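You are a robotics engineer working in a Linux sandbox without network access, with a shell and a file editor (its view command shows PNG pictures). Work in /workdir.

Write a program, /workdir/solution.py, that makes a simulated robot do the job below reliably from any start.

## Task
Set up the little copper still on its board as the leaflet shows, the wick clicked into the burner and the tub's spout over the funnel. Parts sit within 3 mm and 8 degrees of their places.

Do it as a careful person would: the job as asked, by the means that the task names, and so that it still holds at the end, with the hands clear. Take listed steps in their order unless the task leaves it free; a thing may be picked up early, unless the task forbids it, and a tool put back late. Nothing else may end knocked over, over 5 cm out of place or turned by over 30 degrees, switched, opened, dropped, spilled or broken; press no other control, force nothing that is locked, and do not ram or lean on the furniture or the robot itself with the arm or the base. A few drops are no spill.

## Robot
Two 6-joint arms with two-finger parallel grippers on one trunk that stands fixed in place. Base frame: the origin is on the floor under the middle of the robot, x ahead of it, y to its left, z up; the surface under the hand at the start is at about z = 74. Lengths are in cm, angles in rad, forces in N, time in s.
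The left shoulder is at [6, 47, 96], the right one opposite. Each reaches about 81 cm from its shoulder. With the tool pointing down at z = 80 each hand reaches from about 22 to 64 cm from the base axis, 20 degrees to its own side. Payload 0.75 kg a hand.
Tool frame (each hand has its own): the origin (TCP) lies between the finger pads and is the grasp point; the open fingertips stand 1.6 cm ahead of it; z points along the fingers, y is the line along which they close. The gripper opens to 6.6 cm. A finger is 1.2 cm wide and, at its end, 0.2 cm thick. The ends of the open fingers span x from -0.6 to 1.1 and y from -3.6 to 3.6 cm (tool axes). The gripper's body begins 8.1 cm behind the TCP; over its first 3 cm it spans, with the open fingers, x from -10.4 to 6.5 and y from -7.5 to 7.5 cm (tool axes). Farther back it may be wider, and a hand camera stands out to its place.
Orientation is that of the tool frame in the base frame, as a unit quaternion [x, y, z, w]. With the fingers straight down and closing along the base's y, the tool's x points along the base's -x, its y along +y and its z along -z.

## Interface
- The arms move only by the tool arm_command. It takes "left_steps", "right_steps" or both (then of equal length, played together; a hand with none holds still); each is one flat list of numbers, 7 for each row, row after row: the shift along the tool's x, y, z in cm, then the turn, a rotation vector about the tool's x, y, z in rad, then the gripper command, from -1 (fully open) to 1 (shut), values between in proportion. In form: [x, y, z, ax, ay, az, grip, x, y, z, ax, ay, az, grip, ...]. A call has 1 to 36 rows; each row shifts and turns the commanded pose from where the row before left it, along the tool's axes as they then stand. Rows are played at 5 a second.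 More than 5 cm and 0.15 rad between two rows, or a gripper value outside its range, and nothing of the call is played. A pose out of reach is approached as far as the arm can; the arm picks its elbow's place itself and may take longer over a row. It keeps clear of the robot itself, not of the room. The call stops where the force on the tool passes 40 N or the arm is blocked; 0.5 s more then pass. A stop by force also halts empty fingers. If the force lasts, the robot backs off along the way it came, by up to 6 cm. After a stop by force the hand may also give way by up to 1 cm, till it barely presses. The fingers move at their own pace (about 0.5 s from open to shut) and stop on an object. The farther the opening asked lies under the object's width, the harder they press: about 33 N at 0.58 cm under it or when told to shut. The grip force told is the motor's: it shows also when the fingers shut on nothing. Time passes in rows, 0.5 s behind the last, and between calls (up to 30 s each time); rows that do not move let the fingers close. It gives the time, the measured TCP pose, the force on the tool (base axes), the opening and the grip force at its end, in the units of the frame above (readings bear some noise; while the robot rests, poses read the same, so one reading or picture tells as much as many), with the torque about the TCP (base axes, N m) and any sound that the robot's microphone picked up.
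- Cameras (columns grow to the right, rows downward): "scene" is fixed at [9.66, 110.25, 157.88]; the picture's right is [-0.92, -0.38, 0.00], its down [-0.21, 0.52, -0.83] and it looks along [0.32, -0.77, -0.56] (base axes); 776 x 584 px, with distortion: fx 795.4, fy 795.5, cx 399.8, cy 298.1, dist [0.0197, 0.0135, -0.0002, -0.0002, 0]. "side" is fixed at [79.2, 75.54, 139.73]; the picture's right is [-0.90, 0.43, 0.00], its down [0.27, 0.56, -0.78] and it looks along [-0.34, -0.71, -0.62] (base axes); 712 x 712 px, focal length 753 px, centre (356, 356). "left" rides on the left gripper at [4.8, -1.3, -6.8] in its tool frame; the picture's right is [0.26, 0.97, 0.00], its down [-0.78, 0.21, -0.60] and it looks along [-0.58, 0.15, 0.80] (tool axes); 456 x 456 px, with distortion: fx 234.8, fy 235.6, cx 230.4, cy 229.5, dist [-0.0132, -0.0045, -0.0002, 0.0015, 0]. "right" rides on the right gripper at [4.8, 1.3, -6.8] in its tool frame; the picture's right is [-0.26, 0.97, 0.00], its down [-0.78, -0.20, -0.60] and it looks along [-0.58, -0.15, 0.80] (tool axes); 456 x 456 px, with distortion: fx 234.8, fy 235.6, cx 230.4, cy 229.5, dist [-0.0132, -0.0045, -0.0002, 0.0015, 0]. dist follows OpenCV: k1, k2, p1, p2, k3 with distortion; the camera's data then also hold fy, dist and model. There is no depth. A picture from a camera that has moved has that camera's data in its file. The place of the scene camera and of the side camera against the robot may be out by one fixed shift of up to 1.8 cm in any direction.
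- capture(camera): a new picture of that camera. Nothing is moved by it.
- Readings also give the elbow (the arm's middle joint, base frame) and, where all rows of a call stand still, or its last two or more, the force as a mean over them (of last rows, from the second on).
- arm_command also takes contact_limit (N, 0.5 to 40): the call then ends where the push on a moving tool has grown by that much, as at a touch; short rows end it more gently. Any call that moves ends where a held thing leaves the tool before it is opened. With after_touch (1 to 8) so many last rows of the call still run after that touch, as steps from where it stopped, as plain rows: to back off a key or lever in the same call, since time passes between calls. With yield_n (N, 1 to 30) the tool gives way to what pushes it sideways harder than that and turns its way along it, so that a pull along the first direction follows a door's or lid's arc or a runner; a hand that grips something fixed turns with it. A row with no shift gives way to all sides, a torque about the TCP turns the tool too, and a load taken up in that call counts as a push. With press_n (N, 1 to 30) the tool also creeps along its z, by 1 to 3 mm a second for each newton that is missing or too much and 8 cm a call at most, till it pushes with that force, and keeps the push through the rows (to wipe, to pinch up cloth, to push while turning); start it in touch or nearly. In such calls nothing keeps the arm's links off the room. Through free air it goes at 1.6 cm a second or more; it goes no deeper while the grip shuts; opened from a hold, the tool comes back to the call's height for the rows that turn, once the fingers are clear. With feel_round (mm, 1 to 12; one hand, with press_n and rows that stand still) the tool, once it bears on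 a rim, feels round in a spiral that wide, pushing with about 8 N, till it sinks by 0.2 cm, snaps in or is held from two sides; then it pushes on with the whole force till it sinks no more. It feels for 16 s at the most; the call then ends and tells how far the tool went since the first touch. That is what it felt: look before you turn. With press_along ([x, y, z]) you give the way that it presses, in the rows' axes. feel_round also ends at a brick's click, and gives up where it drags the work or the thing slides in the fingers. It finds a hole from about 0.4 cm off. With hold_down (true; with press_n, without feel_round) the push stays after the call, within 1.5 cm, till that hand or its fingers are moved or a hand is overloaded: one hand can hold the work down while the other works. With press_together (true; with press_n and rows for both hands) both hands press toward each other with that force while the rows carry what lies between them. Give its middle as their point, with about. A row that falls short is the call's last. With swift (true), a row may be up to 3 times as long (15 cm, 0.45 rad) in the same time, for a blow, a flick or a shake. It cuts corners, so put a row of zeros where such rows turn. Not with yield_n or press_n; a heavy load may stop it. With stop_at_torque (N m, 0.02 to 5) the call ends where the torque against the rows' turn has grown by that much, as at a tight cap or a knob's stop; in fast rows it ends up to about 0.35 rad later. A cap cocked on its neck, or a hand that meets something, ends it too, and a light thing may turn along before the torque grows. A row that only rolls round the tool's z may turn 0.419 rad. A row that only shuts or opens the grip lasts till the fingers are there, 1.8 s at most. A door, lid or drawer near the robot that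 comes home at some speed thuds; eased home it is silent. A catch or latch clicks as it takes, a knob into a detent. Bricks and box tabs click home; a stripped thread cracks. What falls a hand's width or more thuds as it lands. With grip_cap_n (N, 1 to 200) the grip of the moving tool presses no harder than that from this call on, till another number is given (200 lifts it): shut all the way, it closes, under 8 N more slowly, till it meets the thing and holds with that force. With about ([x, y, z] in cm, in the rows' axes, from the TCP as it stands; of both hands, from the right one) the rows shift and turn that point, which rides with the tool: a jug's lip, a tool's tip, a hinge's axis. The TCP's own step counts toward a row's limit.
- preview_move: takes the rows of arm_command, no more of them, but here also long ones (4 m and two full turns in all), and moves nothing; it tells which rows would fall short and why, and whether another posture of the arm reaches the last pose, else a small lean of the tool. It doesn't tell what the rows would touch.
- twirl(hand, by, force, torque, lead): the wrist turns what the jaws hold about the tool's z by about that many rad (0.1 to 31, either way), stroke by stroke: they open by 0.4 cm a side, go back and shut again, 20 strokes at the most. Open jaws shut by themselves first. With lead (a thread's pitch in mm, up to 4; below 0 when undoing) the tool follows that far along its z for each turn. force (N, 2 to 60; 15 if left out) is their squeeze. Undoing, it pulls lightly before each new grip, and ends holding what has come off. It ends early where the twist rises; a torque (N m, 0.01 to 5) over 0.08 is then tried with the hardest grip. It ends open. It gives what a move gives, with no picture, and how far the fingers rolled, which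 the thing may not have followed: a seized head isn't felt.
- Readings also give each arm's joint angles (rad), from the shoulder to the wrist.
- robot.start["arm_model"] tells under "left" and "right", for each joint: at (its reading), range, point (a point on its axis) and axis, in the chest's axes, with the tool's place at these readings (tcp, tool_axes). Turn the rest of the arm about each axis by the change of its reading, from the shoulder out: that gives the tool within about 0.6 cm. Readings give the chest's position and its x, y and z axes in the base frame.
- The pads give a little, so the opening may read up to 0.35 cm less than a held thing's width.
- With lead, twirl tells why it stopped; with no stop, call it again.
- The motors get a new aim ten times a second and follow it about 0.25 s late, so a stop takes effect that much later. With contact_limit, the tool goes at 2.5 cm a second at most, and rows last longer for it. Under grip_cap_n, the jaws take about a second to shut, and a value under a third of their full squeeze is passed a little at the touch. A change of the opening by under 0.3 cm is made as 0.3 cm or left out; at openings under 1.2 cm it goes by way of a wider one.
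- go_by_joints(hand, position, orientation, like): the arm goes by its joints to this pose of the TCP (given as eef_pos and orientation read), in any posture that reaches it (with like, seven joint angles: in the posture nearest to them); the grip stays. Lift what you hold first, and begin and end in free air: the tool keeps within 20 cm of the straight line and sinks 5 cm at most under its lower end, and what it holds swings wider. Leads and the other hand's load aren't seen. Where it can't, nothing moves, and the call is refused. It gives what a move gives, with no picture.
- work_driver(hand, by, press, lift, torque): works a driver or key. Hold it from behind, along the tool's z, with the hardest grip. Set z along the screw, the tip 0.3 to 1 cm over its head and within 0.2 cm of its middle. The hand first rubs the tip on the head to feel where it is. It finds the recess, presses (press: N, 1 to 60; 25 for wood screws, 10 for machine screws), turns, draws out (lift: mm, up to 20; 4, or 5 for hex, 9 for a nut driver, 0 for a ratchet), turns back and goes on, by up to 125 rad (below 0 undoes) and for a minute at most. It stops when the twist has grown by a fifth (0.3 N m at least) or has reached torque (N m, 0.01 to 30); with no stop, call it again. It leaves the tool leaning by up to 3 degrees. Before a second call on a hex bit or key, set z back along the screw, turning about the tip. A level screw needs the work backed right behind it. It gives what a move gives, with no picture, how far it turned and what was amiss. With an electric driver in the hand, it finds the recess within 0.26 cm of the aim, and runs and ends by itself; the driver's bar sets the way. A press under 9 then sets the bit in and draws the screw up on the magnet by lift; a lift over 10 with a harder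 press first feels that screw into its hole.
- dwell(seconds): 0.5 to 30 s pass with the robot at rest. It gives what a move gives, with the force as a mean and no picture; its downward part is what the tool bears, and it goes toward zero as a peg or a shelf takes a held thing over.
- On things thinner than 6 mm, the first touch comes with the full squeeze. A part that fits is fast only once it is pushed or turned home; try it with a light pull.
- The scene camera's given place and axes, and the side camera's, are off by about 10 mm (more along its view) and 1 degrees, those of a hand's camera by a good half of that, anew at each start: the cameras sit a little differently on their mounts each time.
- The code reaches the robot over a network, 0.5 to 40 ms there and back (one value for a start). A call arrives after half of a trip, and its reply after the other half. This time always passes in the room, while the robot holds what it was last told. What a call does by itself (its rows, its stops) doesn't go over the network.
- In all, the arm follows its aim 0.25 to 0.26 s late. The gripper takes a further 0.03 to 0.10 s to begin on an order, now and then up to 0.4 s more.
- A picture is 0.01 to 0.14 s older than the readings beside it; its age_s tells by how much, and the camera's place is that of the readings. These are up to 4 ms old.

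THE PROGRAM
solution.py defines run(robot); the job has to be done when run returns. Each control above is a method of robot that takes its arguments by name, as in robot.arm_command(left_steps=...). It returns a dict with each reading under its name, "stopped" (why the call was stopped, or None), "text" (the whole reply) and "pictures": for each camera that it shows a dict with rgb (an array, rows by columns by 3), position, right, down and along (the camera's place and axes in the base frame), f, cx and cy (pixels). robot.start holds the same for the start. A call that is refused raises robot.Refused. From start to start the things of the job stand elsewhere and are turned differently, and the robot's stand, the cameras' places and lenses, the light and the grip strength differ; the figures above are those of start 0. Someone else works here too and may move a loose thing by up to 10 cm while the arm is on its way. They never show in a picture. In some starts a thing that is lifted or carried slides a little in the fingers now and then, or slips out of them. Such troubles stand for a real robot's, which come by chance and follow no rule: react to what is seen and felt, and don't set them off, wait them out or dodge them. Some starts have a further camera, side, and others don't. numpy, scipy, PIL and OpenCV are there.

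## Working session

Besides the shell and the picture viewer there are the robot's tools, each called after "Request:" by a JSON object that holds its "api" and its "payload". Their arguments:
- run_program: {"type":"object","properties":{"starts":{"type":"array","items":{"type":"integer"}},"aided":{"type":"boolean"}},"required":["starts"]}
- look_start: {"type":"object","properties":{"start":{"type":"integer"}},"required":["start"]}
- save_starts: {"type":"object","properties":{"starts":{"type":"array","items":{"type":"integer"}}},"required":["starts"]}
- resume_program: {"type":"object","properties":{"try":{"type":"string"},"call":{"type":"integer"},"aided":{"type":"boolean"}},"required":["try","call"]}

Start 0 reads:
time_s: 0.0
left_eef_pos: [33.3, 11.95, 97.99]
left_orientation: [0.001, 1.0, 0.005, -0.005]
left_contact_force: [0.2, 0.1, -0.1]
left_ft_torque: [-0.02, -0.06, 0.03]
left_gripper_width: 6.59
left_finger_force: 0.1
left_joint angles: [0.908, 0.319, 0.0, 1.408, 0.002, 1.429, 0.906]
left_elbow: [15.3, 35.1, 122.59]
right_eef_pos: [31.67, -15.91, 104.82]
right_orientation: [0.0, 1.0, -0.005, -0.004]
right_contact_force: [0.4, -0.1, 0.2]
right_ft_torque: [0.01, 0.02, 0.01]
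right_gripper_width: 6.59
right_finger_force: 0.1
right_joint angles: [0.881, 0.159, 0.0, 1.41, 0.0, 1.588, 0.88]
right_elbow: [12.7, -38.8, 124.7]
chest position: [-0.01, 0.0, 96.0]
chest axes: [[1.0, -0.0004, 0.0], [0.0004, 1.0, 0.0], [0.0, 0.0, 1.0]]
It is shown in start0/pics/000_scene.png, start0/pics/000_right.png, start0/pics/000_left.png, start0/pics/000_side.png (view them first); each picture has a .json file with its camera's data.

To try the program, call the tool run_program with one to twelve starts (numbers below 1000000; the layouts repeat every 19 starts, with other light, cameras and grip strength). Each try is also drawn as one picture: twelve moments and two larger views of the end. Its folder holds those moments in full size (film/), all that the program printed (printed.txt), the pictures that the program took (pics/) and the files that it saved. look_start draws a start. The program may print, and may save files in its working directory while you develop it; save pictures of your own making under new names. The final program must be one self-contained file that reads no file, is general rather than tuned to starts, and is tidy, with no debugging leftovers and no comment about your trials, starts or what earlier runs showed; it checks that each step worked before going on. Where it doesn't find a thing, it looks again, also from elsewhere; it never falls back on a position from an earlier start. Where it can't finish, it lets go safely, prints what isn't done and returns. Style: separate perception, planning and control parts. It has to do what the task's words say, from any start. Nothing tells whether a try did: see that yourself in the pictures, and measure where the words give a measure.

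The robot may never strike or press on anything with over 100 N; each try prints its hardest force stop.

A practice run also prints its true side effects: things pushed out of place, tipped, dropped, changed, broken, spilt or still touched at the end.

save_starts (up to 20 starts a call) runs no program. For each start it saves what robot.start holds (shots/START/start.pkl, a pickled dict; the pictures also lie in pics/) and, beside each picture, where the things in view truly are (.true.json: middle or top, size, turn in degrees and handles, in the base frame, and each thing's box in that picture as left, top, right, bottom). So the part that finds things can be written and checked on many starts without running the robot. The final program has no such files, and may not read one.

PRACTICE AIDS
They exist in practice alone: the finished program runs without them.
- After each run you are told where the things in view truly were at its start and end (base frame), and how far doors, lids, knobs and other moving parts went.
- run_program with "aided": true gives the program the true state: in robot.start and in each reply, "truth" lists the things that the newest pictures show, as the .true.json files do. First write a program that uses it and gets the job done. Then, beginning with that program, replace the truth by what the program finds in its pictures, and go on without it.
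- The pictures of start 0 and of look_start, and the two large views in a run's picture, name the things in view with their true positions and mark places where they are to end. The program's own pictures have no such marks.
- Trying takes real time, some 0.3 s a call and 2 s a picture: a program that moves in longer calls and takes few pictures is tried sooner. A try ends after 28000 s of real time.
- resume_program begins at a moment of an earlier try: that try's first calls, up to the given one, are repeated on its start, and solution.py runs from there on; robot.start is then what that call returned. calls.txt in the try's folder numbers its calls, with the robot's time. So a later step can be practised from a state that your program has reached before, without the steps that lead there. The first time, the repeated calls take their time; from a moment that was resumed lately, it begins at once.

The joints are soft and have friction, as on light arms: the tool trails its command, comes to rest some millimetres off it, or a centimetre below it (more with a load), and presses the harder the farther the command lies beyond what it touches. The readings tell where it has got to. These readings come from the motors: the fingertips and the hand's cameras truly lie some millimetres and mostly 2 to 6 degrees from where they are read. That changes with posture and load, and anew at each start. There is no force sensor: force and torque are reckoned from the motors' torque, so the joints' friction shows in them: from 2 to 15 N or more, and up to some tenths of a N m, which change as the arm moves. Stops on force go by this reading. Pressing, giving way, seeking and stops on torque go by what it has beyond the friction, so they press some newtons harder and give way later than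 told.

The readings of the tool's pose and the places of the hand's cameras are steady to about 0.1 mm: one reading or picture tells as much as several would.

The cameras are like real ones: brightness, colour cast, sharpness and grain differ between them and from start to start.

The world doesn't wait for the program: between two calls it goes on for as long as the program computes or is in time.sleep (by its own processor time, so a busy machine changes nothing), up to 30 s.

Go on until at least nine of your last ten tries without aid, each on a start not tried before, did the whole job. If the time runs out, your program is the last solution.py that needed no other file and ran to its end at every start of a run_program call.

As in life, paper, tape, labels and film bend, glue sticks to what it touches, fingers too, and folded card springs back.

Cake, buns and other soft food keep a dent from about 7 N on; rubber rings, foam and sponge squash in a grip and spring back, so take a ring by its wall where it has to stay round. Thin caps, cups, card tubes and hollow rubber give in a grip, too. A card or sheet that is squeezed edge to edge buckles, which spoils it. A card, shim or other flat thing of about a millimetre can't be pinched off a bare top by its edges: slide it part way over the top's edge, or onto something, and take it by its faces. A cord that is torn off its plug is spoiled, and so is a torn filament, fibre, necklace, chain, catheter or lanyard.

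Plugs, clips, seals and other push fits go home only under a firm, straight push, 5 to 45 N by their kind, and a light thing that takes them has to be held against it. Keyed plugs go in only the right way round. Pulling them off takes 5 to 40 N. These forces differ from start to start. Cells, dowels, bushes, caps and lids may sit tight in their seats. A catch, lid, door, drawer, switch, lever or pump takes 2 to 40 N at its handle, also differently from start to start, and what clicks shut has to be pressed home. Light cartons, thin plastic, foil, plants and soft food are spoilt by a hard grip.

```bash
cd /workdir; ls -laR . | head -50; cat start0/pics/*.json; nproc; free -g; python3 -c "import cv2, scipy, numpy, sys; print(cv2.__version__, scipy.__version__, numpy.__version__, sys.version)"
```

```text
.:
total 16
drwxr-xr-x  4 agent agent 4096 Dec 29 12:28 .
drwxr-xr-x 22 root  root  4096 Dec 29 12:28 ..
drwxr-xr-x  2 agent agent 4096 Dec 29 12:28 pics
drwxr-xr-x  3 agent agent 4096 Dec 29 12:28 start0

./pics:
total 8
drwxr-xr-x 2 agent agent 4096 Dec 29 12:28 .
drwxr-xr-x 4 agent agent 4096 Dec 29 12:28 ..

./start0:
total 12
drwxr-xr-x 3 agent agent 4096 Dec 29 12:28 .
drwxr-xr-x 4 agent agent 4096 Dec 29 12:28 ..
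drwxr-xr-x 2 agent agent 4096 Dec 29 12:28 pics

./start0/pics:
total 2012
drwxr-xr-x 2 agent agent   4096 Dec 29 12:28 .
drwxr-xr-x 3 agent agent   4096 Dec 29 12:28 ..
-rw-r--r-- 1 agent agent    275 Jan  1  1970 000_left.json
-rw-r--r-- 1 agent agent 335272 Jan  1  1970 000_left.png
-rw-r--r-- 1 agent agent    278 Jan  1  1970 000_right.json
-rw-r--r-- 1 agent agent 304710 Jan  1  1970 000_right.png
-rw-r--r-- 1 agent agent    275 Jan  1  1970 000_scene.json
-rw-r--r-- 1 agent agent 653283 Jan  1  1970 000_scene.png
-rw-r--r-- 1 agent agent    194 Jan  1  1970 000_side.json
-rw-r--r-- 1 agent agent 736677 Jan  1  1970 000_side.png
{"position": [28.66, 10.62, 104.68], "right": [-0.2553, 0.9668, 0.0126], "down": [0.7817, 0.1987, 0.5912], "along": [0.569, 0.1607, -0.8065], "f": 234.8, "cx": 230.4, "cy": 229.5, "fy": 235.6, "dist": [-0.0132, -0.0045, -0.0002, 0.0015, 0], "model": "radial", "age_s": 0.035}{"position": [26.97, -14.66, 111.57], "right": [0.2547, 0.967, -0.0129], "down": [0.7807, -0.1978, 0.5928], "along": [0.5706, -0.1611, -0.8053], "f": 234.8, "cx": 230.4, "cy": 229.5, "fy": 235.6, "dist": [-0.0132, -0.0045, -0.0002, 0.0015, 0], "model": "radial", "age_s": 0.021}{"position": [9.66, 110.25, 157.88], "right": [-0.9234, -0.3837, 0.0], "down": [-0.2147, 0.5167, -0.8288], "along": [0.318, -0.7653, -0.5596], "f": 795.4, "cx": 399.8, "cy": 298.1, "fy": 795.5, "dist": [0.0197, 0.0135, -0.0002, -0.0002, 0], "model": "radial", "age_s": 0.106}{"position": [79.2, 75.54, 139.73], "right": [-0.9039, 0.4277, 0.0], "down": [0.2654, 0.561, -0.7841], "along": [-0.3354, -0.7088, -0.6206], "f": 753.0, "cx": 356.0, "cy": 356.0, "age_s": 0.089}2
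               total        used        free      shared  buff/cache   available
Mem:               3           0           3           0           0           3
Swap:              0           0           0
4.12.0 1.16.1 2.3.5 3.13.15 (main, Aug  5 2026, 12:25:43) [GCC 15.3.0]
```

View /workdir/start0/pics/000_scene.png

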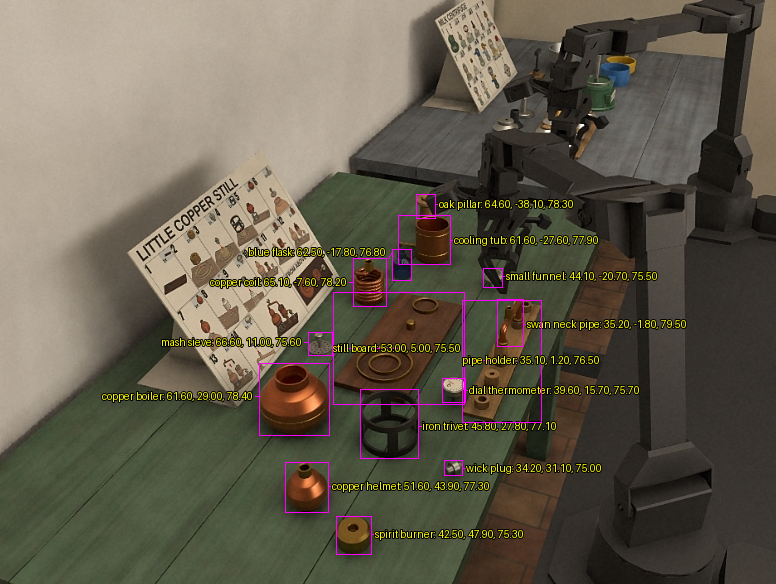

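View /workdir/start0/pics/000_side.png

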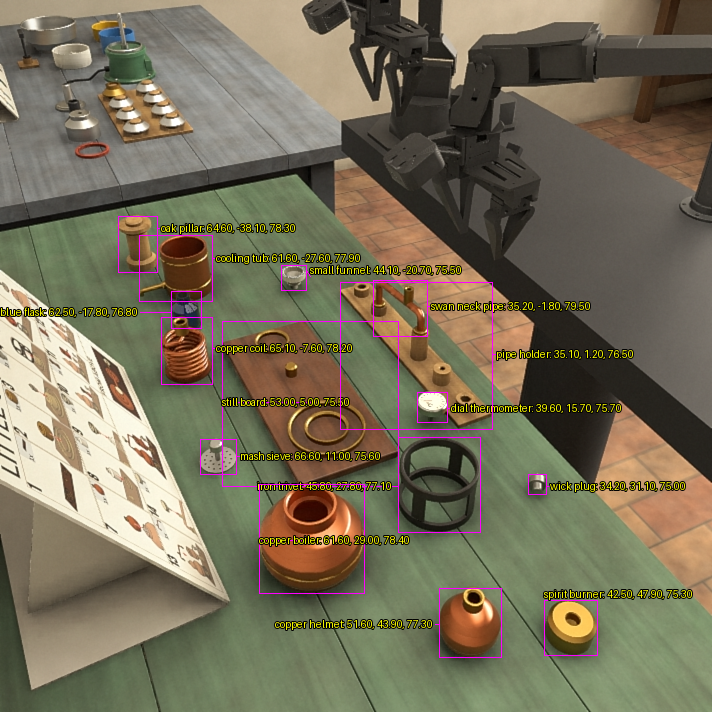

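View /workdir/start0/pics/000_left.png

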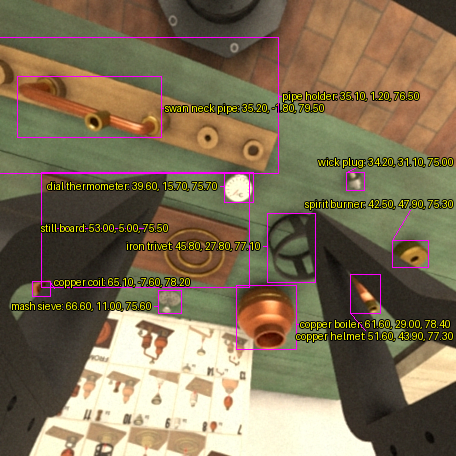

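View /workdir/start0/pics/000_right.png

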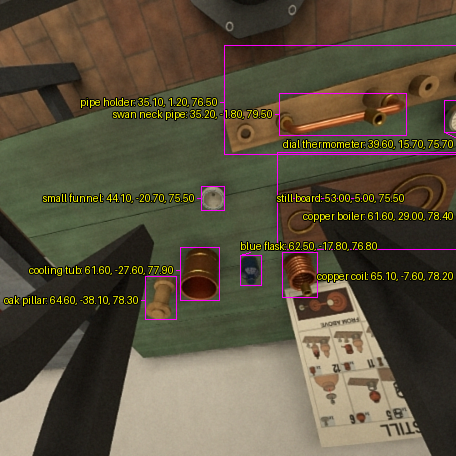

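Request:
{"api": "save_starts", "payload": {"starts": [0,1,2,3,4,5,6,7,8,9,10,11,12,13,14,15,16,17,18]}}

```text
shots/0: start.pkl, pics/000_scene.true.json, pics/000_right.true.json, pics/000_left.true.json, pics/000_side.true.json
shots/1: start.pkl, pics/000_scene.true.json, pics/000_right.true.json, pics/000_left.true.json, pics/000_side.true.json
shots/2: start.pkl, pics/000_scene.true.json, pics/000_right.true.json, pics/000_left.true.json, pics/000_side.true.json
shots/3: start.pkl, pics/000_scene.true.json, pics/000_right.true.json, pics/000_left.true.json, pics/000_side.true.json
shots/4: start.pkl, pics/000_scene.true.json, pics/000_right.true.json, pics/000_left.true.json, pics/000_side.true.json
shots/5: start.pkl, pics/000_scene.true.json, pics/000_right.true.json, pics/000_left.true.json, pics/000_side.true.json
shots/6: start.pkl, pics/000_scene.true.json, pics/000_right.true.json, pics/000_left.true.json, pics/000_side.true.json
shots/7: start.pkl, pics/000_scene.true.json, pics/000_right.true.json, pics/000_left.true.json, pics/000_side.true.json
shots/8: start.pkl, pics/000_scene.true.json, pics/000_right.true.json, pics/000_left.true.json, pics/000_side.true.json
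shots/9: start.pkl, pics/000_scene.true.json, pics/000_right.true.json, pics/000_left.true.json, pics/000_side.true.json
shots/10: start.pkl, pics/000_scene.true.json, pics/000_right.true.json, pics/000_left.true.json, pics/000_side.true.json
shots/11: start.pkl, pics/000_scene.true.json, pics/000_right.true.json, pics/000_left.true.json, pics/000_side.true.json
shots/12: start.pkl, pics/000_scene.true.json, pics/000_right.true.json, pics/000_left.true.json, pics/000_side.true.json
shots/13: start.pkl, pics/000_scene.true.json, pics/000_right.true.json, pics/000_left.true.json, pics/000_side.true.json
shots/14: start.pkl, pics/000_scene.true.json, pics/000_right.true.json, pics/000_left.true.json, pics/000_side.true.json
shots/15: start.pkl, pics/000_scene.true.json, pics/000_right.true.json, pics/000_left.true.json, pics/000_side.true.json
shots/16: start.pkl, pics/000_scene.true.json, pics/000_right.true.json, pics/000_left.true.json, pics/000_side.true.json
shots/17: start.pkl, pics/000_scene.true.json, pics/000_right.true.json, pics/000_left.true.json, pics/000_side.true.json
shots/18: start.pkl, pics/000_scene.true.json, pics/000_right.true.json, pics/000_left.true.json, pics/000_side.true.json
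```

```bash
cd /workdir; ls -la shots/0 shots/0/pics; cat shots/0/pics/000_scene.true.json; echo; python3 -c "
import pickle
s=pickle.load(open('shots/0/start.pkl','rb'))
for k,v in s.items():
    if k=='pictures':
        for c,p in v.items(): print(c,{a:(b if a!='rgb' else b.shape) for a,b in p.items()})
    else: print(k,repr(v))
"
```

```text
shots/0:
total 4052
drwxr-xr-x  3 agent agent    4096 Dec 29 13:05 .
drwxr-xr-x 21 agent agent    4096 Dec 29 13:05 ..
drwxr-xr-x  2 agent agent    4096 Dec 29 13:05 pics
-rw-r--r--  1 agent agent 4133422 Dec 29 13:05 start.pkl

shots/0/pics:
total 2052
drwxr-xr-x 2 agent agent   4096 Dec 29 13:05 .
drwxr-xr-x 3 agent agent   4096 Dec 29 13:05 ..
-rw-r--r-- 1 agent agent    275 Jan  1  1970 000_left.json
-rw-r--r-- 1 agent agent 338421 Jan  1  1970 000_left.png
-rw-r--r-- 1 agent agent   2351 Jan  1  1970 000_left.true.json
-rw-r--r-- 1 agent agent    278 Jan  1  1970 000_right.json
-rw-r--r-- 1 agent agent 307581 Jan  1  1970 000_right.png
-rw-r--r-- 1 agent agent   2327 Jan  1  1970 000_right.true.json
-rw-r--r-- 1 agent agent    275 Jan  1  1970 000_scene.json
-rw-r--r-- 1 agent agent 661350 Jan  1  1970 000_scene.png
-rw-r--r-- 1 agent agent   2474 Jan  1  1970 000_scene.true.json
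-rw-r--r-- 1 agent agent    194 Jan  1  1970 000_side.json
-rw-r--r-- 1 agent agent 744289 Jan  1  1970 000_side.png
-rw-r--r-- 1 agent agent   2474 Jan  1  1970 000_side.true.json
{"time_s": 0.0, "things": [{"name": "still board", "centre": [53.0, 5.0, 75.5], "size": [30.0, 13.0, 3.0], "yaw": -90.0, "tilt": 0, "foot_top_z": [74.0, 77.0], "box": [333, 292, 464, 404]}, {"name": "spirit burner", "centre": [42.5, 47.9, 75.3], "size": [4.6, 4.6, 2.6], "yaw": 29.0, "tilt": 0, "foot_top_z": [74.0, 76.6], "box": [336, 516, 371, 554]}, {"name": "iron trivet", "centre": [45.8, 27.8, 77.1], "size": [8.8, 8.8, 6.2], "yaw": -105.0, "tilt": 0, "foot_top_z": [74.0, 80.2], "box": [360, 389, 418, 458]}, {"name": "copper boiler", "centre": [61.6, 29.0, 78.4], "size": [10.8, 10.8, 8.8], "yaw": -88.0, "tilt": 0, "foot_top_z": [74.0, 82.8], "box": [259, 363, 329, 435]}, {"name": "mash sieve", "centre": [66.6, 11.0, 75.6], "size": [4.4, 4.4, 3.2], "yaw": -98.0, "tilt": 0, "foot_top_z": [74.0, 77.2], "box": [308, 332, 332, 355]}, {"name": "copper helmet", "centre": [51.6, 43.9, 77.3], "size": [5.8, 5.8, 6.6], "yaw": -105.0, "tilt": 0, "foot_top_z": [74.0, 80.6], "box": [285, 462, 328, 512]}, {"name": "oak pillar", "centre": [64.6, -38.1, 78.3], "size": [5.2, 5.2, 8.5], "yaw": 83.0, "tilt": 0, "foot_top_z": [74.0, 82.5], "box": [416, 194, 435, 218]}, {"name": "cooling tub", "centre": [61.6, -27.6, 77.9], "size": [11.4, 7.2, 7.8], "yaw": -1.0, "tilt": 0, "foot_top_z": [74.0, 81.8], "box": [398, 215, 450, 264]}, {"name": "copper coil", "centre": [65.1, -7.6, 78.2], "size": [6.4, 6.4, 8.4], "yaw": 12.0, "tilt": 0, "foot_top_z": [74.0, 82.4], "box": [353, 258, 386, 306]}, {"name": "swan neck pipe", "centre": [35.2, -1.8, 79.5], "size": [13.9, 1.9, 9.1], "yaw": -88.0, "tilt": 0, "foot_top_z": [75.0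, 84.1], "box": [497, 299, 523, 346]}, {"name": "dial thermometer", "centre": [39.6, 15.7, 75.7], "size": [3.8, 3.8, 3.4], "yaw": 118.0, "tilt": 0, "foot_top_z": [74.0, 77.4], "box": [442, 378, 465, 402]}, {"name": "blue flask", "centre": [62.5, -17.8, 76.8], "size": [4.0, 4.0, 5.6], "yaw": 169.0, "tilt": 0, "foot_top_z": [74.0, 79.6], "box": [392, 249, 411, 280]}, {"name": "small funnel", "centre": [44.1, -20.7, 75.5], "size": [3.8, 3.8, 3.1], "yaw": 142.0, "tilt": 0, "foot_top_z": [74.0, 77.1], "box": [483, 268, 502, 287]}, {"name": "wick plug", "centre": [34.2, 31.1, 75.0], "size": [2.0, 2.0, 2.6], "yaw": 54.0, "tilt": 90, "foot_top_z": [74.0, 76.0], "box": [444, 460, 462, 475]}, {"name": "pipe holder", "centre": [35.1, 1.2, 76.5], "size": [34.7, 5.2, 5.1], "yaw": -88.0, "tilt": 0, "foot_top_z": [74.0, 79.1], "box": [462, 300, 541, 422]}]}
stopped None
text 'time_s: 0.0\nleft_eef_pos: [33.3, 11.95, 97.99]\nleft_orientation: [0.001, 1.0, 0.005, -0.005]\nleft_contact_force: [0.2, 0.1, -0.1]\nleft_ft_torque: [-0.02, -0.06, 0.03]\nleft_gripper_width: 6.59\nleft_finger_force: 0.1\nleft_joint angles: [0.908, 0.319, 0.0, 1.408, 0.002, 1.429, 0.906]\nleft_elbow: [15.3, 35.1, 122.59]\nright_eef_pos: [31.67, -15.91, 104.82]\nright_orientation: [0.0, 1.0, -0.005, -0.004]\nright_contact_force: [0.4, -0.1, 0.2]\nright_ft_torque: [0.01, 0.02, 0.01]\nright_gripper_width: 6.59\nright_finger_force: 0.1\nright_joint angles: [0.881, 0.159, 0.0, 1.41, 0.0, 1.588, 0.88]\nright_elbow: [12.7, -38.8, 124.7]\nchest position: [-0.01, 0.0, 96.0]\nchest axes: [[1.0, -0.0004, 0.0], [0.0004, 1.0, 0.0], [0.0, 0.0, 1.0]]'
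time_s 0.0
left_eef_pos [33.3, 11.95, 97.99]
left_orientation [0.001, 1.0, 0.005, -0.005]
left_contact_force [0.2, 0.1, -0.1]
left_ft_torque [-0.02, -0.06, 0.03]
left_gripper_width 6.59
left_finger_force 0.1
left_joint angles [0.908, 0.319, 0.0, 1.408, 0.002, 1.429, 0.906]
left_elbow [15.3, 35.1, 122.59]
right_eef_pos [31.67, -15.91, 104.82]
right_orientation [0.0, 1.0, -0.005, -0.004]
right_contact_force [0.4, -0.1, 0.2]
right_ft_torque [0.01, 0.02, 0.01]
right_gripper_width 6.59
right_finger_force 0.1
right_joint angles [0.881, 0.159, 0.0, 1.41, 0.0, 1.588, 0.88]
right_elbow [12.7, -38.8, 124.7]
chest position [-0.01, 0.0, 96.0]
chest axes [[1.0, -0.0004, 0.0], [0.0004, 1.0, 0.0], [0.0, 0.0, 1.0]]
scene {'position': array([  9.66, 110.25, 157.88]), 'right': array([-0.9234, -0.3837,  0.    ]), 'down': array([-0.2147,  0.5167, -0.8288]), 'along': array([ 0.318 , -0.7653, -0.5596]), 'f': 795.4, 'cx': 399.8, 'cy': 298.1, 'fy': 795.5, 'dist': array([ 0.0197,  0.0135, -0.0002, -0.0002,  0.    ]), 'model': 'radial', 'age_s': 0.106, 'rgb': (584, 776, 3)}
right {'position': array([ 26.97, -14.66, 111.57]), 'right': array([ 0.2547,  0.967 , -0.0129]), 'down': array([ 0.7807, -0.1978,  0.5928]), 'along': array([ 0.5706, -0.1611, -0.8053]), 'f': 234.8, 'cx': 230.4, 'cy': 229.5, 'fy': 235.6, 'dist': array([-0.0132, -0.0045, -0.0002,  0.0015,  0.    ]), 'model': 'radial', 'age_s': 0.021, 'rgb': (456, 456, 3)}
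left {'position': array([ 28.66,  10.62, 104.68]), 'right': array([-0.2553,  0.9668,  0.0126]), 'down': array([0.7817, 0.1987, 0.5912]), 'along': array([ 0.569 ,  0.1607, -0.8065]), 'f': 234.8, 'cx': 230.4, 'cy': 229.5, 'fy': 235.6, 'dist': array([-0.0132, -0.0045, -0.0002,  0.0015,  0.    ]), 'model': 'radial', 'age_s': 0.035, 'rgb': (456, 456, 3)}
side {'position': array([ 79.2 ,  75.54, 139.73]), 'right': array([-0.9039,  0.4277,  0.    ]), 'down': array([ 0.2654,  0.561 , -0.7841]), 'along': array([-0.3354, -0.7088, -0.6206]), 'f': 753.0, 'cx': 356.0, 'cy': 356.0, 'age_s': 0.089, 'rgb': (712, 712, 3)}
arm_model {'left': {'at': [0.90827, 0.31905, 0.0, 1.40761, 0.00157, 1.42995, 0.90635], 'range': [[-3.05433, 3.05433], [-1.81514, 1.22173], [0.0, 0.0], [0.03491, 3.10669], [-3.05433, 3.05433], [-1.8326, 2.19911], [-3.05433, 3.05433]], 'point': [[6.0, 47.0, -4.8], [6.0, 47.0, 0.0], [6.0, 47.0, 0.0], [15.27, 35.12, 26.62], [27.42, 19.54, 23.51], [33.5, 11.76, 21.96], [33.39, 11.87, 11.48]], 'axis': [[0.0, 0.0, -1.0], [0.7884, 0.6151, 0.0], [0.0, 0.0, 0.0], [0.7884, 0.6151, 0.0], [-0.6077, 0.7789, 0.1553], [0.7883, 0.6153, -0.0016], [0.0106, -0.0109, 0.9999]], 'slides': [False, False, False, False, False, False, False], 'tcp': [33.29, 11.97, 1.98], 'tool_axes': [[-1.0, 0.0007, 0.0098], [0.0008, 0.9999, 0.0109], [-0.0098, 0.0109, -0.9999]]}, 'right': {'at': [0.88069, 0.15795, 0.0, 1.40988, -0.00017, 1.58755, 0.87877], 'range': [[-3.05433, 3.05433], [-1.81514, 1.22173], [0.0, 0.0], [0.03491, 3.10669], [-3.05433, 3.05433], [-1.8326, 2.19911], [-3.05433, 3.05433]], 'point': [[6.0, -47.0, -4.81], [6.0, -47.0, 0.0], [6.0, -47.0, 0.0], [12.75, -38.82, 28.69], [25.48, -23.4, 28.75], [31.85, -15.69, 28.78], [31.76, -15.8, 18.3]], 'axis': [[0.0, 0.0, 1.0], [-0.7712, 0.6367, 0.0], [0.0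, 0.0, 0.0], [-0.7712, 0.6367, 0.0], [0.6366, 0.7711, 0.0029], [-0.7712, 0.6367, -0.0002], [-0.0087, -0.0109, -0.9999]], 'slides': [False, False, False, False, False, False, False], 'tcp': [31.68, -15.91, 8.8], 'tool_axes': [[-1.0, -0.001, 0.0079], [-0.0011, 0.9999, -0.0109], [-0.0079, -0.0109, -0.9999]]}}
```

```bash
cd /workdir; mkdir -p dev v; cat > dev/montage.py <<'E'
import pickle, cv2, numpy as np, sys, json
for g,ids in enumerate([range(0,6),range(6,12),range(12,19)]):
    ims=[]
    for i in ids:
        s=pickle.load(open(f'shots/{i}/start.pkl','rb'))
        p=s['pictures']['scene']
        im=p['rgb'][:,:,::-1].copy()
        print(i,list(s['pictures']),im.shape,p['position'],p['f'],s['pictures']['left']['rgb'].shape,s['pictures']['left']['f'],s['left_eef_pos'],s['right_eef_pos'],s['chest position'])
        im=cv2.resize(im,(660,500),interpolation=cv2.INTER_AREA)
        cv2.putText(im,str(i),(10,30),0,1,(0,0,255),2)
        ims.append(im)
    while len(ims)%3: ims.append(np.zeros_like(ims[0]))
    cv2.imwrite(f'v/m{g}.png',np.vstack([np.hstack(ims[k:k+3]) for k in range(0,len(ims),3)]))
E
python3 dev/montage.py
python3 - <<'E'
import json
for i in range(19):
    d={}
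    for c in ['scene','side','left','right']:
        try:
            for t in json.load(open(f'/workdir/shots/{i}/pics/000_{c}.true.json'))['things']: d[t['name']]=t
        except FileNotFoundError: pass
    print('---',i,len(d))
    print('; '.join(f"{n.split()[-1]} {t['centre'][0]},{t['centre'][1]} y{t['yaw']:.0f}"+(f" t{t['tilt']}" if t['tilt'] else '') for n,t in d.items()))
E
```

```text
0 ['scene', 'right', 'left', 'side'] (584, 776, 3) [  9.66 110.25 157.88] 795.4 (456, 456, 3) 234.8 [33.3, 11.95, 97.99] [31.67, -15.91, 104.82] [-0.01, 0.0, 96.0]
1 ['scene', 'right', 'left', 'side'] (584, 776, 3) [ 68.8  -58.12 153.3 ] 614.3 (456, 456, 3) 234.8 [27.92, 7.8, 106.77] [34.6, -23.6, 104.45] [0.01, 0.01, 96.0]
2 ['scene', 'right', 'left', 'side'] (584, 776, 3) [ 10.06  80.75 144.3 ] 588.9 (456, 456, 3) 234.8 [32.85, 13.38, 101.6] [32.39, -14.34, 101.4] [-0.0, 0.0, 96.0]
3 ['scene', 'right', 'left', 'side'] (584, 776, 3) [ 18.6  -58.79 166.83] 500.7 (456, 456, 3) 234.8 [27.3, 9.8, 106.47] [32.74, -13.36, 98.84] [0.01, -0.01, 96.01]
4 ['scene', 'right', 'left', 'side'] (584, 776, 3) [ 10.26 -47.67 165.43] 618.6 (456, 456, 3) 234.8 [35.95, 21.37, 100.36] [33.19, -12.38, 104.1] [-0.01, -0.01, 96.0]
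5 ['scene', 'right', 'left', 'side'] (584, 776, 3) [ 19.91  73.68 161.73] 670.0 (456, 456, 3) 234.8 [27.86, 8.07, 105.32] [31.4, -16.43, 106.75] [-0.01, 0.01, 96.02]
6 ['scene', 'right', 'left', 'side'] (584, 776, 3) [ -6.42 102.48 228.44] 795.4 (456, 456, 3) 234.8 [34.47, 8.05, 99.28] [37.3, -18.99, 101.21] [0.0, 0.01, 96.0]
7 ['scene', 'right', 'left', 'side'] (584, 776, 3) [ -2.18  78.03 191.33] 795.4 (456, 456, 3) 234.8 [33.62, 11.16, 105.22] [37.4, -18.77, 100.61] [-0.0, -0.01, 96.0]
8 ['scene', 'right', 'left', 'side'] (584, 776, 3) [ 68.73 -43.07 168.  ] 670.0 (456, 456, 3) 234.8 [34.29, 8.7, 98.44] [32.39, -14.31, 101.07] [0.0, -0.01, 95.98]
9 ['scene', 'right', 'left', 'side'] (584, 776, 3) [ 15.54  85.6  141.24] 629.5 (456, 456, 3) 234.8 [33.71, 10.87, 98.55] [32.25, -14.73, 105.14] [-0.02, -0.0, 96.0]
10 ['scene', 'right', 'left', 'side'] (584, 776, 3) [ 60.59 -50.35 158.09] 610.5 (456, 456, 3) 234.8 [37.37, 18.72, 97.58] [31.92, -15.3, 105.36] [-0.0, -0.0, 95.99]
11 ['scene', 'right', 'left', 'side'] (584, 776, 3) [ 18.73  98.88 138.61] 570.3 (456, 456, 3) 234.8 [32.72, 13.51, 102.04] [31.87, -15.48, 106.33] [0.0, 0.0, 96.0]
12 ['scene', 'right', 'left', 'side'] (584, 776, 3) [  9.    82.99 144.14] 656.1 (456, 456, 3) 234.8 [33.4, 11.75, 104.26] [32.15, -14.78, 101.13] [-0.01, -0.03, 96.0]
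13 ['scene', 'right', 'left', 'side'] (584, 776, 3) [-25.52  63.58 189.58] 795.4 (456, 456, 3) 234.8 [32.92, 13.04, 102.89] [37.29, -18.95, 101.04] [0.0, -0.0, 96.0]
14 ['scene', 'right', 'left', 'side'] (584, 776, 3) [ 38.43 -59.83 155.5 ] 568.6 (456, 456, 3) 234.8 [43.45, 35.47, 106.18] [28.87, -2.72, 104.65] [-0.01, -0.01, 95.99]
15 ['scene', 'right', 'left', 'side'] (584, 776, 3) [ 55.92  87.4  150.56] 495.9 (456, 456, 3) 234.8 [31.0, 17.15, 106.13] [33.85, -10.35, 99.62] [0.01, 0.01, 96.0]
16 ['scene', 'right', 'left', 'side'] (584, 776, 3) [ 30.44  87.92 145.4 ] 543.9 (456, 456, 3) 234.8 [32.89, 13.26, 105.81] [32.2, -14.73, 102.99] [0.01, 0.03, 96.01]
17 ['scene', 'right', 'left', 'side'] (584, 776, 3) [ 10.98 -67.41 196.35] 738.4 (456, 456, 3) 234.8 [38.0, 17.5, 100.0] [37.49, -18.51, 101.17] [0.01, -0.01, 96.0]
18 ['scene', 'right', 'left', 'side'] (584, 776, 3) [-11.85 -64.97 197.52] 795.4 (456, 456, 3) 234.8 [34.68, 23.4, 100.43] [33.14, -12.46, 98.77] [0.0, 0.0, 95.99]
--- 0 15
board 53.0,5.0 y-90; burner 42.5,47.9 y29; trivet 45.8,27.8 y-105; boiler 61.6,29.0 y-88; sieve 66.6,11.0 y-98; helmet 51.6,43.9 y-105; pillar 64.6,-38.1 y83; tub 61.6,-27.6 y-1; coil 65.1,-7.6 y12; pipe 35.2,-1.8 y-88; thermometer 39.6,15.7 y118; flask 62.5,-17.8 y169; funnel 44.1,-20.7 y142; plug 34.2,31.1 y54 t90; holder 35.1,1.2 y-88
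--- 1 15
board 46.5,0.9 y-80; burner 40.2,40.0 y130; trivet 38.3,24.7 y-107; boiler 52.1,25.5 y-90; sieve 62.1,31.5 y-24; helmet 51.0,38.5 y92; pillar 42.4,-24.8 y155; tub 54.7,-25.8 y17; coil 51.8,-40.8 y129; pipe 31.1,-9.2 y-89; thermometer 60.7,-0.7 y30; flask 33.5,-38.5 y-57; funnel 40.8,-34.2 y69; plug 40.0,32.9 y158 t90; holder 31.1,-6.1 y-89
--- 2 15
board 47.5,4.9 y-89; burner 53.6,25.4 y-166; trivet 41.8,28.8 y-163; boiler 63.1,39.5 y45; sieve 39.0,54.2 y-135; helmet 44.2,41.7 y51; pillar 58.7,-27.5 y-18; tub 56.3,-17.1 y-168; coil 39.1,-40.0 y157; pipe 30.8,-4.1 y-90; thermometer 59.4,0.7 y30; flask 34.0,-27.4 y-66; funnel 37.8,-17.7 y-22; plug 57.8,17.7 y45 t90; holder 30.8,-1.1 y-90
--- 3 15
board 46.2,2.2 y87; burner 34.5,42.6 y109; trivet 37.0,28.2 y94; boiler 55.7,28.3 y155; sieve 38.9,51.4 y-25; helmet 58.9,45.3 y161; pillar 49.4,-27.7 y-178; tub 35.9,-45.5 y120; coil 64.8,-25.3 y86; pipe 30.7,0.0 y-87; thermometer 62.8,13.2 y-31; flask 40.5,-20.2 y79; funnel 49.4,-18.6 y-101; plug 62.8,4.2 y1 t90; holder 30.5,3.0 y-87
--- 4 15
board 52.6,3.0 y-97; burner 43.6,51.6 y-84; trivet 43.2,29.3 y-138; boiler 59.9,41.0 y-91; sieve 34.8,45.5 y-82; helmet 54.9,53.7 y-59; pillar 55.8,-33.7 y-1; tub 33.1,-27.0 y-58; coil 44.8,-19.2 y-87; pipe 28.6,0.3 y-90; thermometer 53.1,31.7 y8; flask 49.0,-37.2 y-2; funnel 36.3,14.6 y-117; plug 30.3,30.3 y-38 t90; holder 28.6,3.4 y-90
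--- 5 15
board 50.0,0.4 y-92; burner 50.6,41.7 y118; trivet 33.4,30.5 y-19; boiler 51.3,25.8 y-135; sieve 65.9,48.6 y16; helmet 63.5,39.8 y-112; pillar 41.8,-33.1 y-20; tub 54.4,-25.3 y32; coil 62.0,-10.5 y-174; pipe 31.6,-6.2 y-91; thermometer 36.0,12.7 y27; flask 30.2,-24.9 y6; funnel 43.0,-19.6 y-129; plug 37.2,-7.7 y38 t90; holder 31.6,-3.1 y-91
--- 6 15
board 45.7,1.4 y98; burner 33.9,54.4 y-135; trivet 38.9,35.3 y-105; boiler 57.3,25.7 y178; sieve 34.7,45.1 y-176; helmet 68.3,47.3 y58; pillar 41.1,-22.9 y7; tub 56.3,-27.3 y75; coil 64.0,13.7 y-107; pipe 30.8,-3.9 y-92; thermometer 46.9,23.4 y-14; flask 64.5,-16.5 y-85; funnel 33.5,-24.4 y-111; plug 50.9,51.3 y38 t90; holder 30.9,-0.8 y-92
--- 7 15
board 50.0,0.1 y-95; burner 38.4,46.4 y-92; trivet 34.8,36.5 y-10; boiler 53.0,36.0 y-90; sieve 68.1,30.0 y128; helmet 51.6,49.9 y-77; pillar 30.0,-21.3 y-102; tub 48.3,-29.0 y-179; coil 32.8,-39.5 y-111; pipe 32.0,0.7 y-98; thermometer 60.9,20.6 y-152; flask 37.5,-27.2 y107; funnel 37.2,-20.0 y-107; plug 37.9,27.0 y93 t90; holder 32.4,3.7 y-98
--- 8 16
board 44.8,2.6 y-89; burner 29.1,44.2 y96; trivet 36.3,30.1 y-164; boiler 52.3,27.3 y-87; sieve 41.2,56.8 y-174; helmet 54.6,40.4 y9; pillar 41.9,-23.8 y-32; tub 57.5,-8.0 y-87; coil 48.6,-40.4 y103; pipe 33.6,0.2 y-89; thermometer 45.4,46.5 y18; flask 60.0,-25.5 y-42; funnel 41.7,-31.6 y-136; plug 31.6,19.6 y134 t60; holder 33.5,3.3 y-89; leaflet 75.5,6.9 y-92
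--- 9 15
board 46.2,-3.1 y-96; burner 31.5,48.2 y91; trivet 50.2,50.4 y-179; boiler 55.1,26.8 y10; sieve 44.2,39.4 y-94; helmet 62.8,43.6 y32; pillar 59.3,-14.0 y-24; tub 61.7,-33.3 y-11; coil 28.7,-40.0 y14; pipe 28.8,-6.0 y-91; thermometer 29.5,9.8 y-83; flask 50.2,-39.4 y-76; funnel 36.0,-24.5 y24; plug 29.7,25.2 y-105 t90; holder 28.9,-2.9 y-91
--- 10 16
board 48.6,8.0 y-90; burner 41.3,49.7 y104; trivet 42.6,33.5 y-126; boiler 58.6,35.2 y23; sieve 33.8,52.5 y131; helmet 58.4,48.1 y-113; pillar 33.8,-31.9 y-6; tub 63.6,-20.3 y-28; coil 62.2,-5.2 y-173; pipe 29.8,-4.7 y-86; thermometer 28.8,7.3 y-86; flask 36.9,-23.8 y-61; funnel 51.9,-12.7 y-171; plug 37.9,15.5 y-137 t90; holder 29.5,-1.6 y-86; leaflet 78.3,16.7 y-94
--- 11 15
board 48.8,11.5 y-92; burner 40.0,64.8 y-32; trivet 44.9,51.7 y173; boiler 48.1,36.8 y-97; sieve 62.8,37.0 y-137; helmet 62.0,14.0 y40; pillar 61.2,-24.9 y24; tub 54.2,-10.6 y9; coil 40.1,-8.5 y-91; pipe 29.4,9.8 y-96; thermometer 29.9,23.5 y-69; flask 36.1,-16.9 y116; funnel 35.6,-31.9 y-109; plug 36.7,29.9 y101 t90; holder 29.7,12.9 y-96
--- 12 16
board 49.3,6.5 y102; burner 46.0,51.5 y-4; trivet 34.6,37.8 y138; boiler 49.4,33.4 y-101; sieve 60.3,52.7 y167; helmet 72.5,41.8 y8; pillar 49.7,-36.4 y177; tub 69.0,-23.0 y146; coil 33.4,-17.5 y-20; pipe 29.9,7.7 y-89; thermometer 29.7,19.7 y-89; flask 47.7,-19.0 y119; funnel 38.7,-28.2 y-173; plug 26.3,1.2 y-61 t90; holder 29.9,10.7 y-89; leaflet 70.5,10.2 y-91
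--- 13 15
board 49.7,5.9 y-93; burner 35.0,39.4 y-124; trivet 45.0,31.8 y-13; boiler 58.0,29.3 y-5; sieve 60.0,38.9 y-95; helmet 68.3,45.2 y96; pillar 62.1,-33.0 y90; tub 58.3,-18.9 y-5; coil 36.1,-33.9 y-142; pipe 33.5,7.0 y-91; thermometer 66.8,12.3 y166; flask 39.5,-21.7 y-1; funnel 47.0,-36.0 y-65; plug 35.7,31.6 y-95 t90; holder 33.6,10.0 y-91
--- 14 16
board 48.0,10.0 y-90; burner 40.7,46.3 y31; trivet 35.2,33.1 y153; boiler 54.6,40.2 y-173; sieve 30.9,45.0 y-76; helmet 52.9,57.5 y-133; pillar 49.4,-13.1 y63; tub 64.0,-18.5 y-120; coil 33.6,-21.0 y-153; pipe 30.4,2.7 y-88; thermometer 34.5,21.3 y31; flask 63.3,-32.3 y77; funnel 37.6,9.7 y96; plug 58.2,18.7 y1 t90; holder 30.3,5.7 y-88; leaflet 73.3,16.6 y-87
--- 15 15
board 46.3,16.2 y-91; burner 38.7,56.8 y-73; trivet 44.7,44.6 y-91; boiler 57.1,46.5 y86; sieve 34.9,36.1 y-48; helmet 54.8,57.6 y-19; pillar 47.1,-36.5 y-80; tub 52.6,-11.2 y90; coil 49.4,-23.4 y-129; pipe 29.0,10.0 y-97; thermometer 30.8,48.9 y-19; flask 40.1,-19.1 y132; funnel 62.3,5.3 y145; plug 58.7,25.1 y-117 t90; holder 29.4,13.0 y-97
--- 16 15
board 56.6,9.8 y116; burner 49.4,48.5 y-119; trivet 35.4,35.7 y-172; boiler 56.8,35.4 y86; sieve 41.2,54.3 y139; helmet 58.6,55.5 y-107; pillar 54.5,-35.0 y-109; tub 63.8,-17.0 y111; coil 43.1,-30.6 y-119; pipe 37.8,3.4 y-83; thermometer 38.6,14.1 y94; flask 45.1,-20.5 y-9; funnel 47.8,-12.6 y135; plug 68.3,31.7 y155 t90; holder 37.4,6.4 y-83
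--- 17 16
board 48.5,9.4 y-91; burner 29.1,46.4 y-27; trivet 35.7,34.2 y-169; boiler 53.6,35.5 y0; sieve 61.6,23.7 y-14; helmet 52.7,55.1 y-131; pillar 59.0,-12.2 y93; tub 59.7,-31.9 y124; coil 45.4,-26.3 y-151; pipe 30.9,6.3 y-92; thermometer 36.2,23.2 y-13; flask 28.5,-18.6 y-121; funnel 34.0,-38.9 y-162; plug 62.3,9.8 y62 t90; holder 31.0,9.3 y-92; leaflet 78.5,6.4 y-86
--- 18 15
board 50.8,10.3 y-89; burner 32.1,52.5 y-60; trivet 30.0,33.7 y91; boiler 54.8,38.9 y-55; sieve 41.1,59.2 y-168; helmet 66.6,53.0 y-25; pillar 39.1,-26.9 y-54; tub 59.5,-17.1 y71; coil 49.3,-42.8 y58; pipe 30.8,4.4 y-86; thermometer 37.7,14.1 y-86; flask 38.5,0.2 y-118; funnel 42.8,-11.7 y-85; plug 31.3,43.9 y13 t90; holder 30.6,7.5 y-86
```

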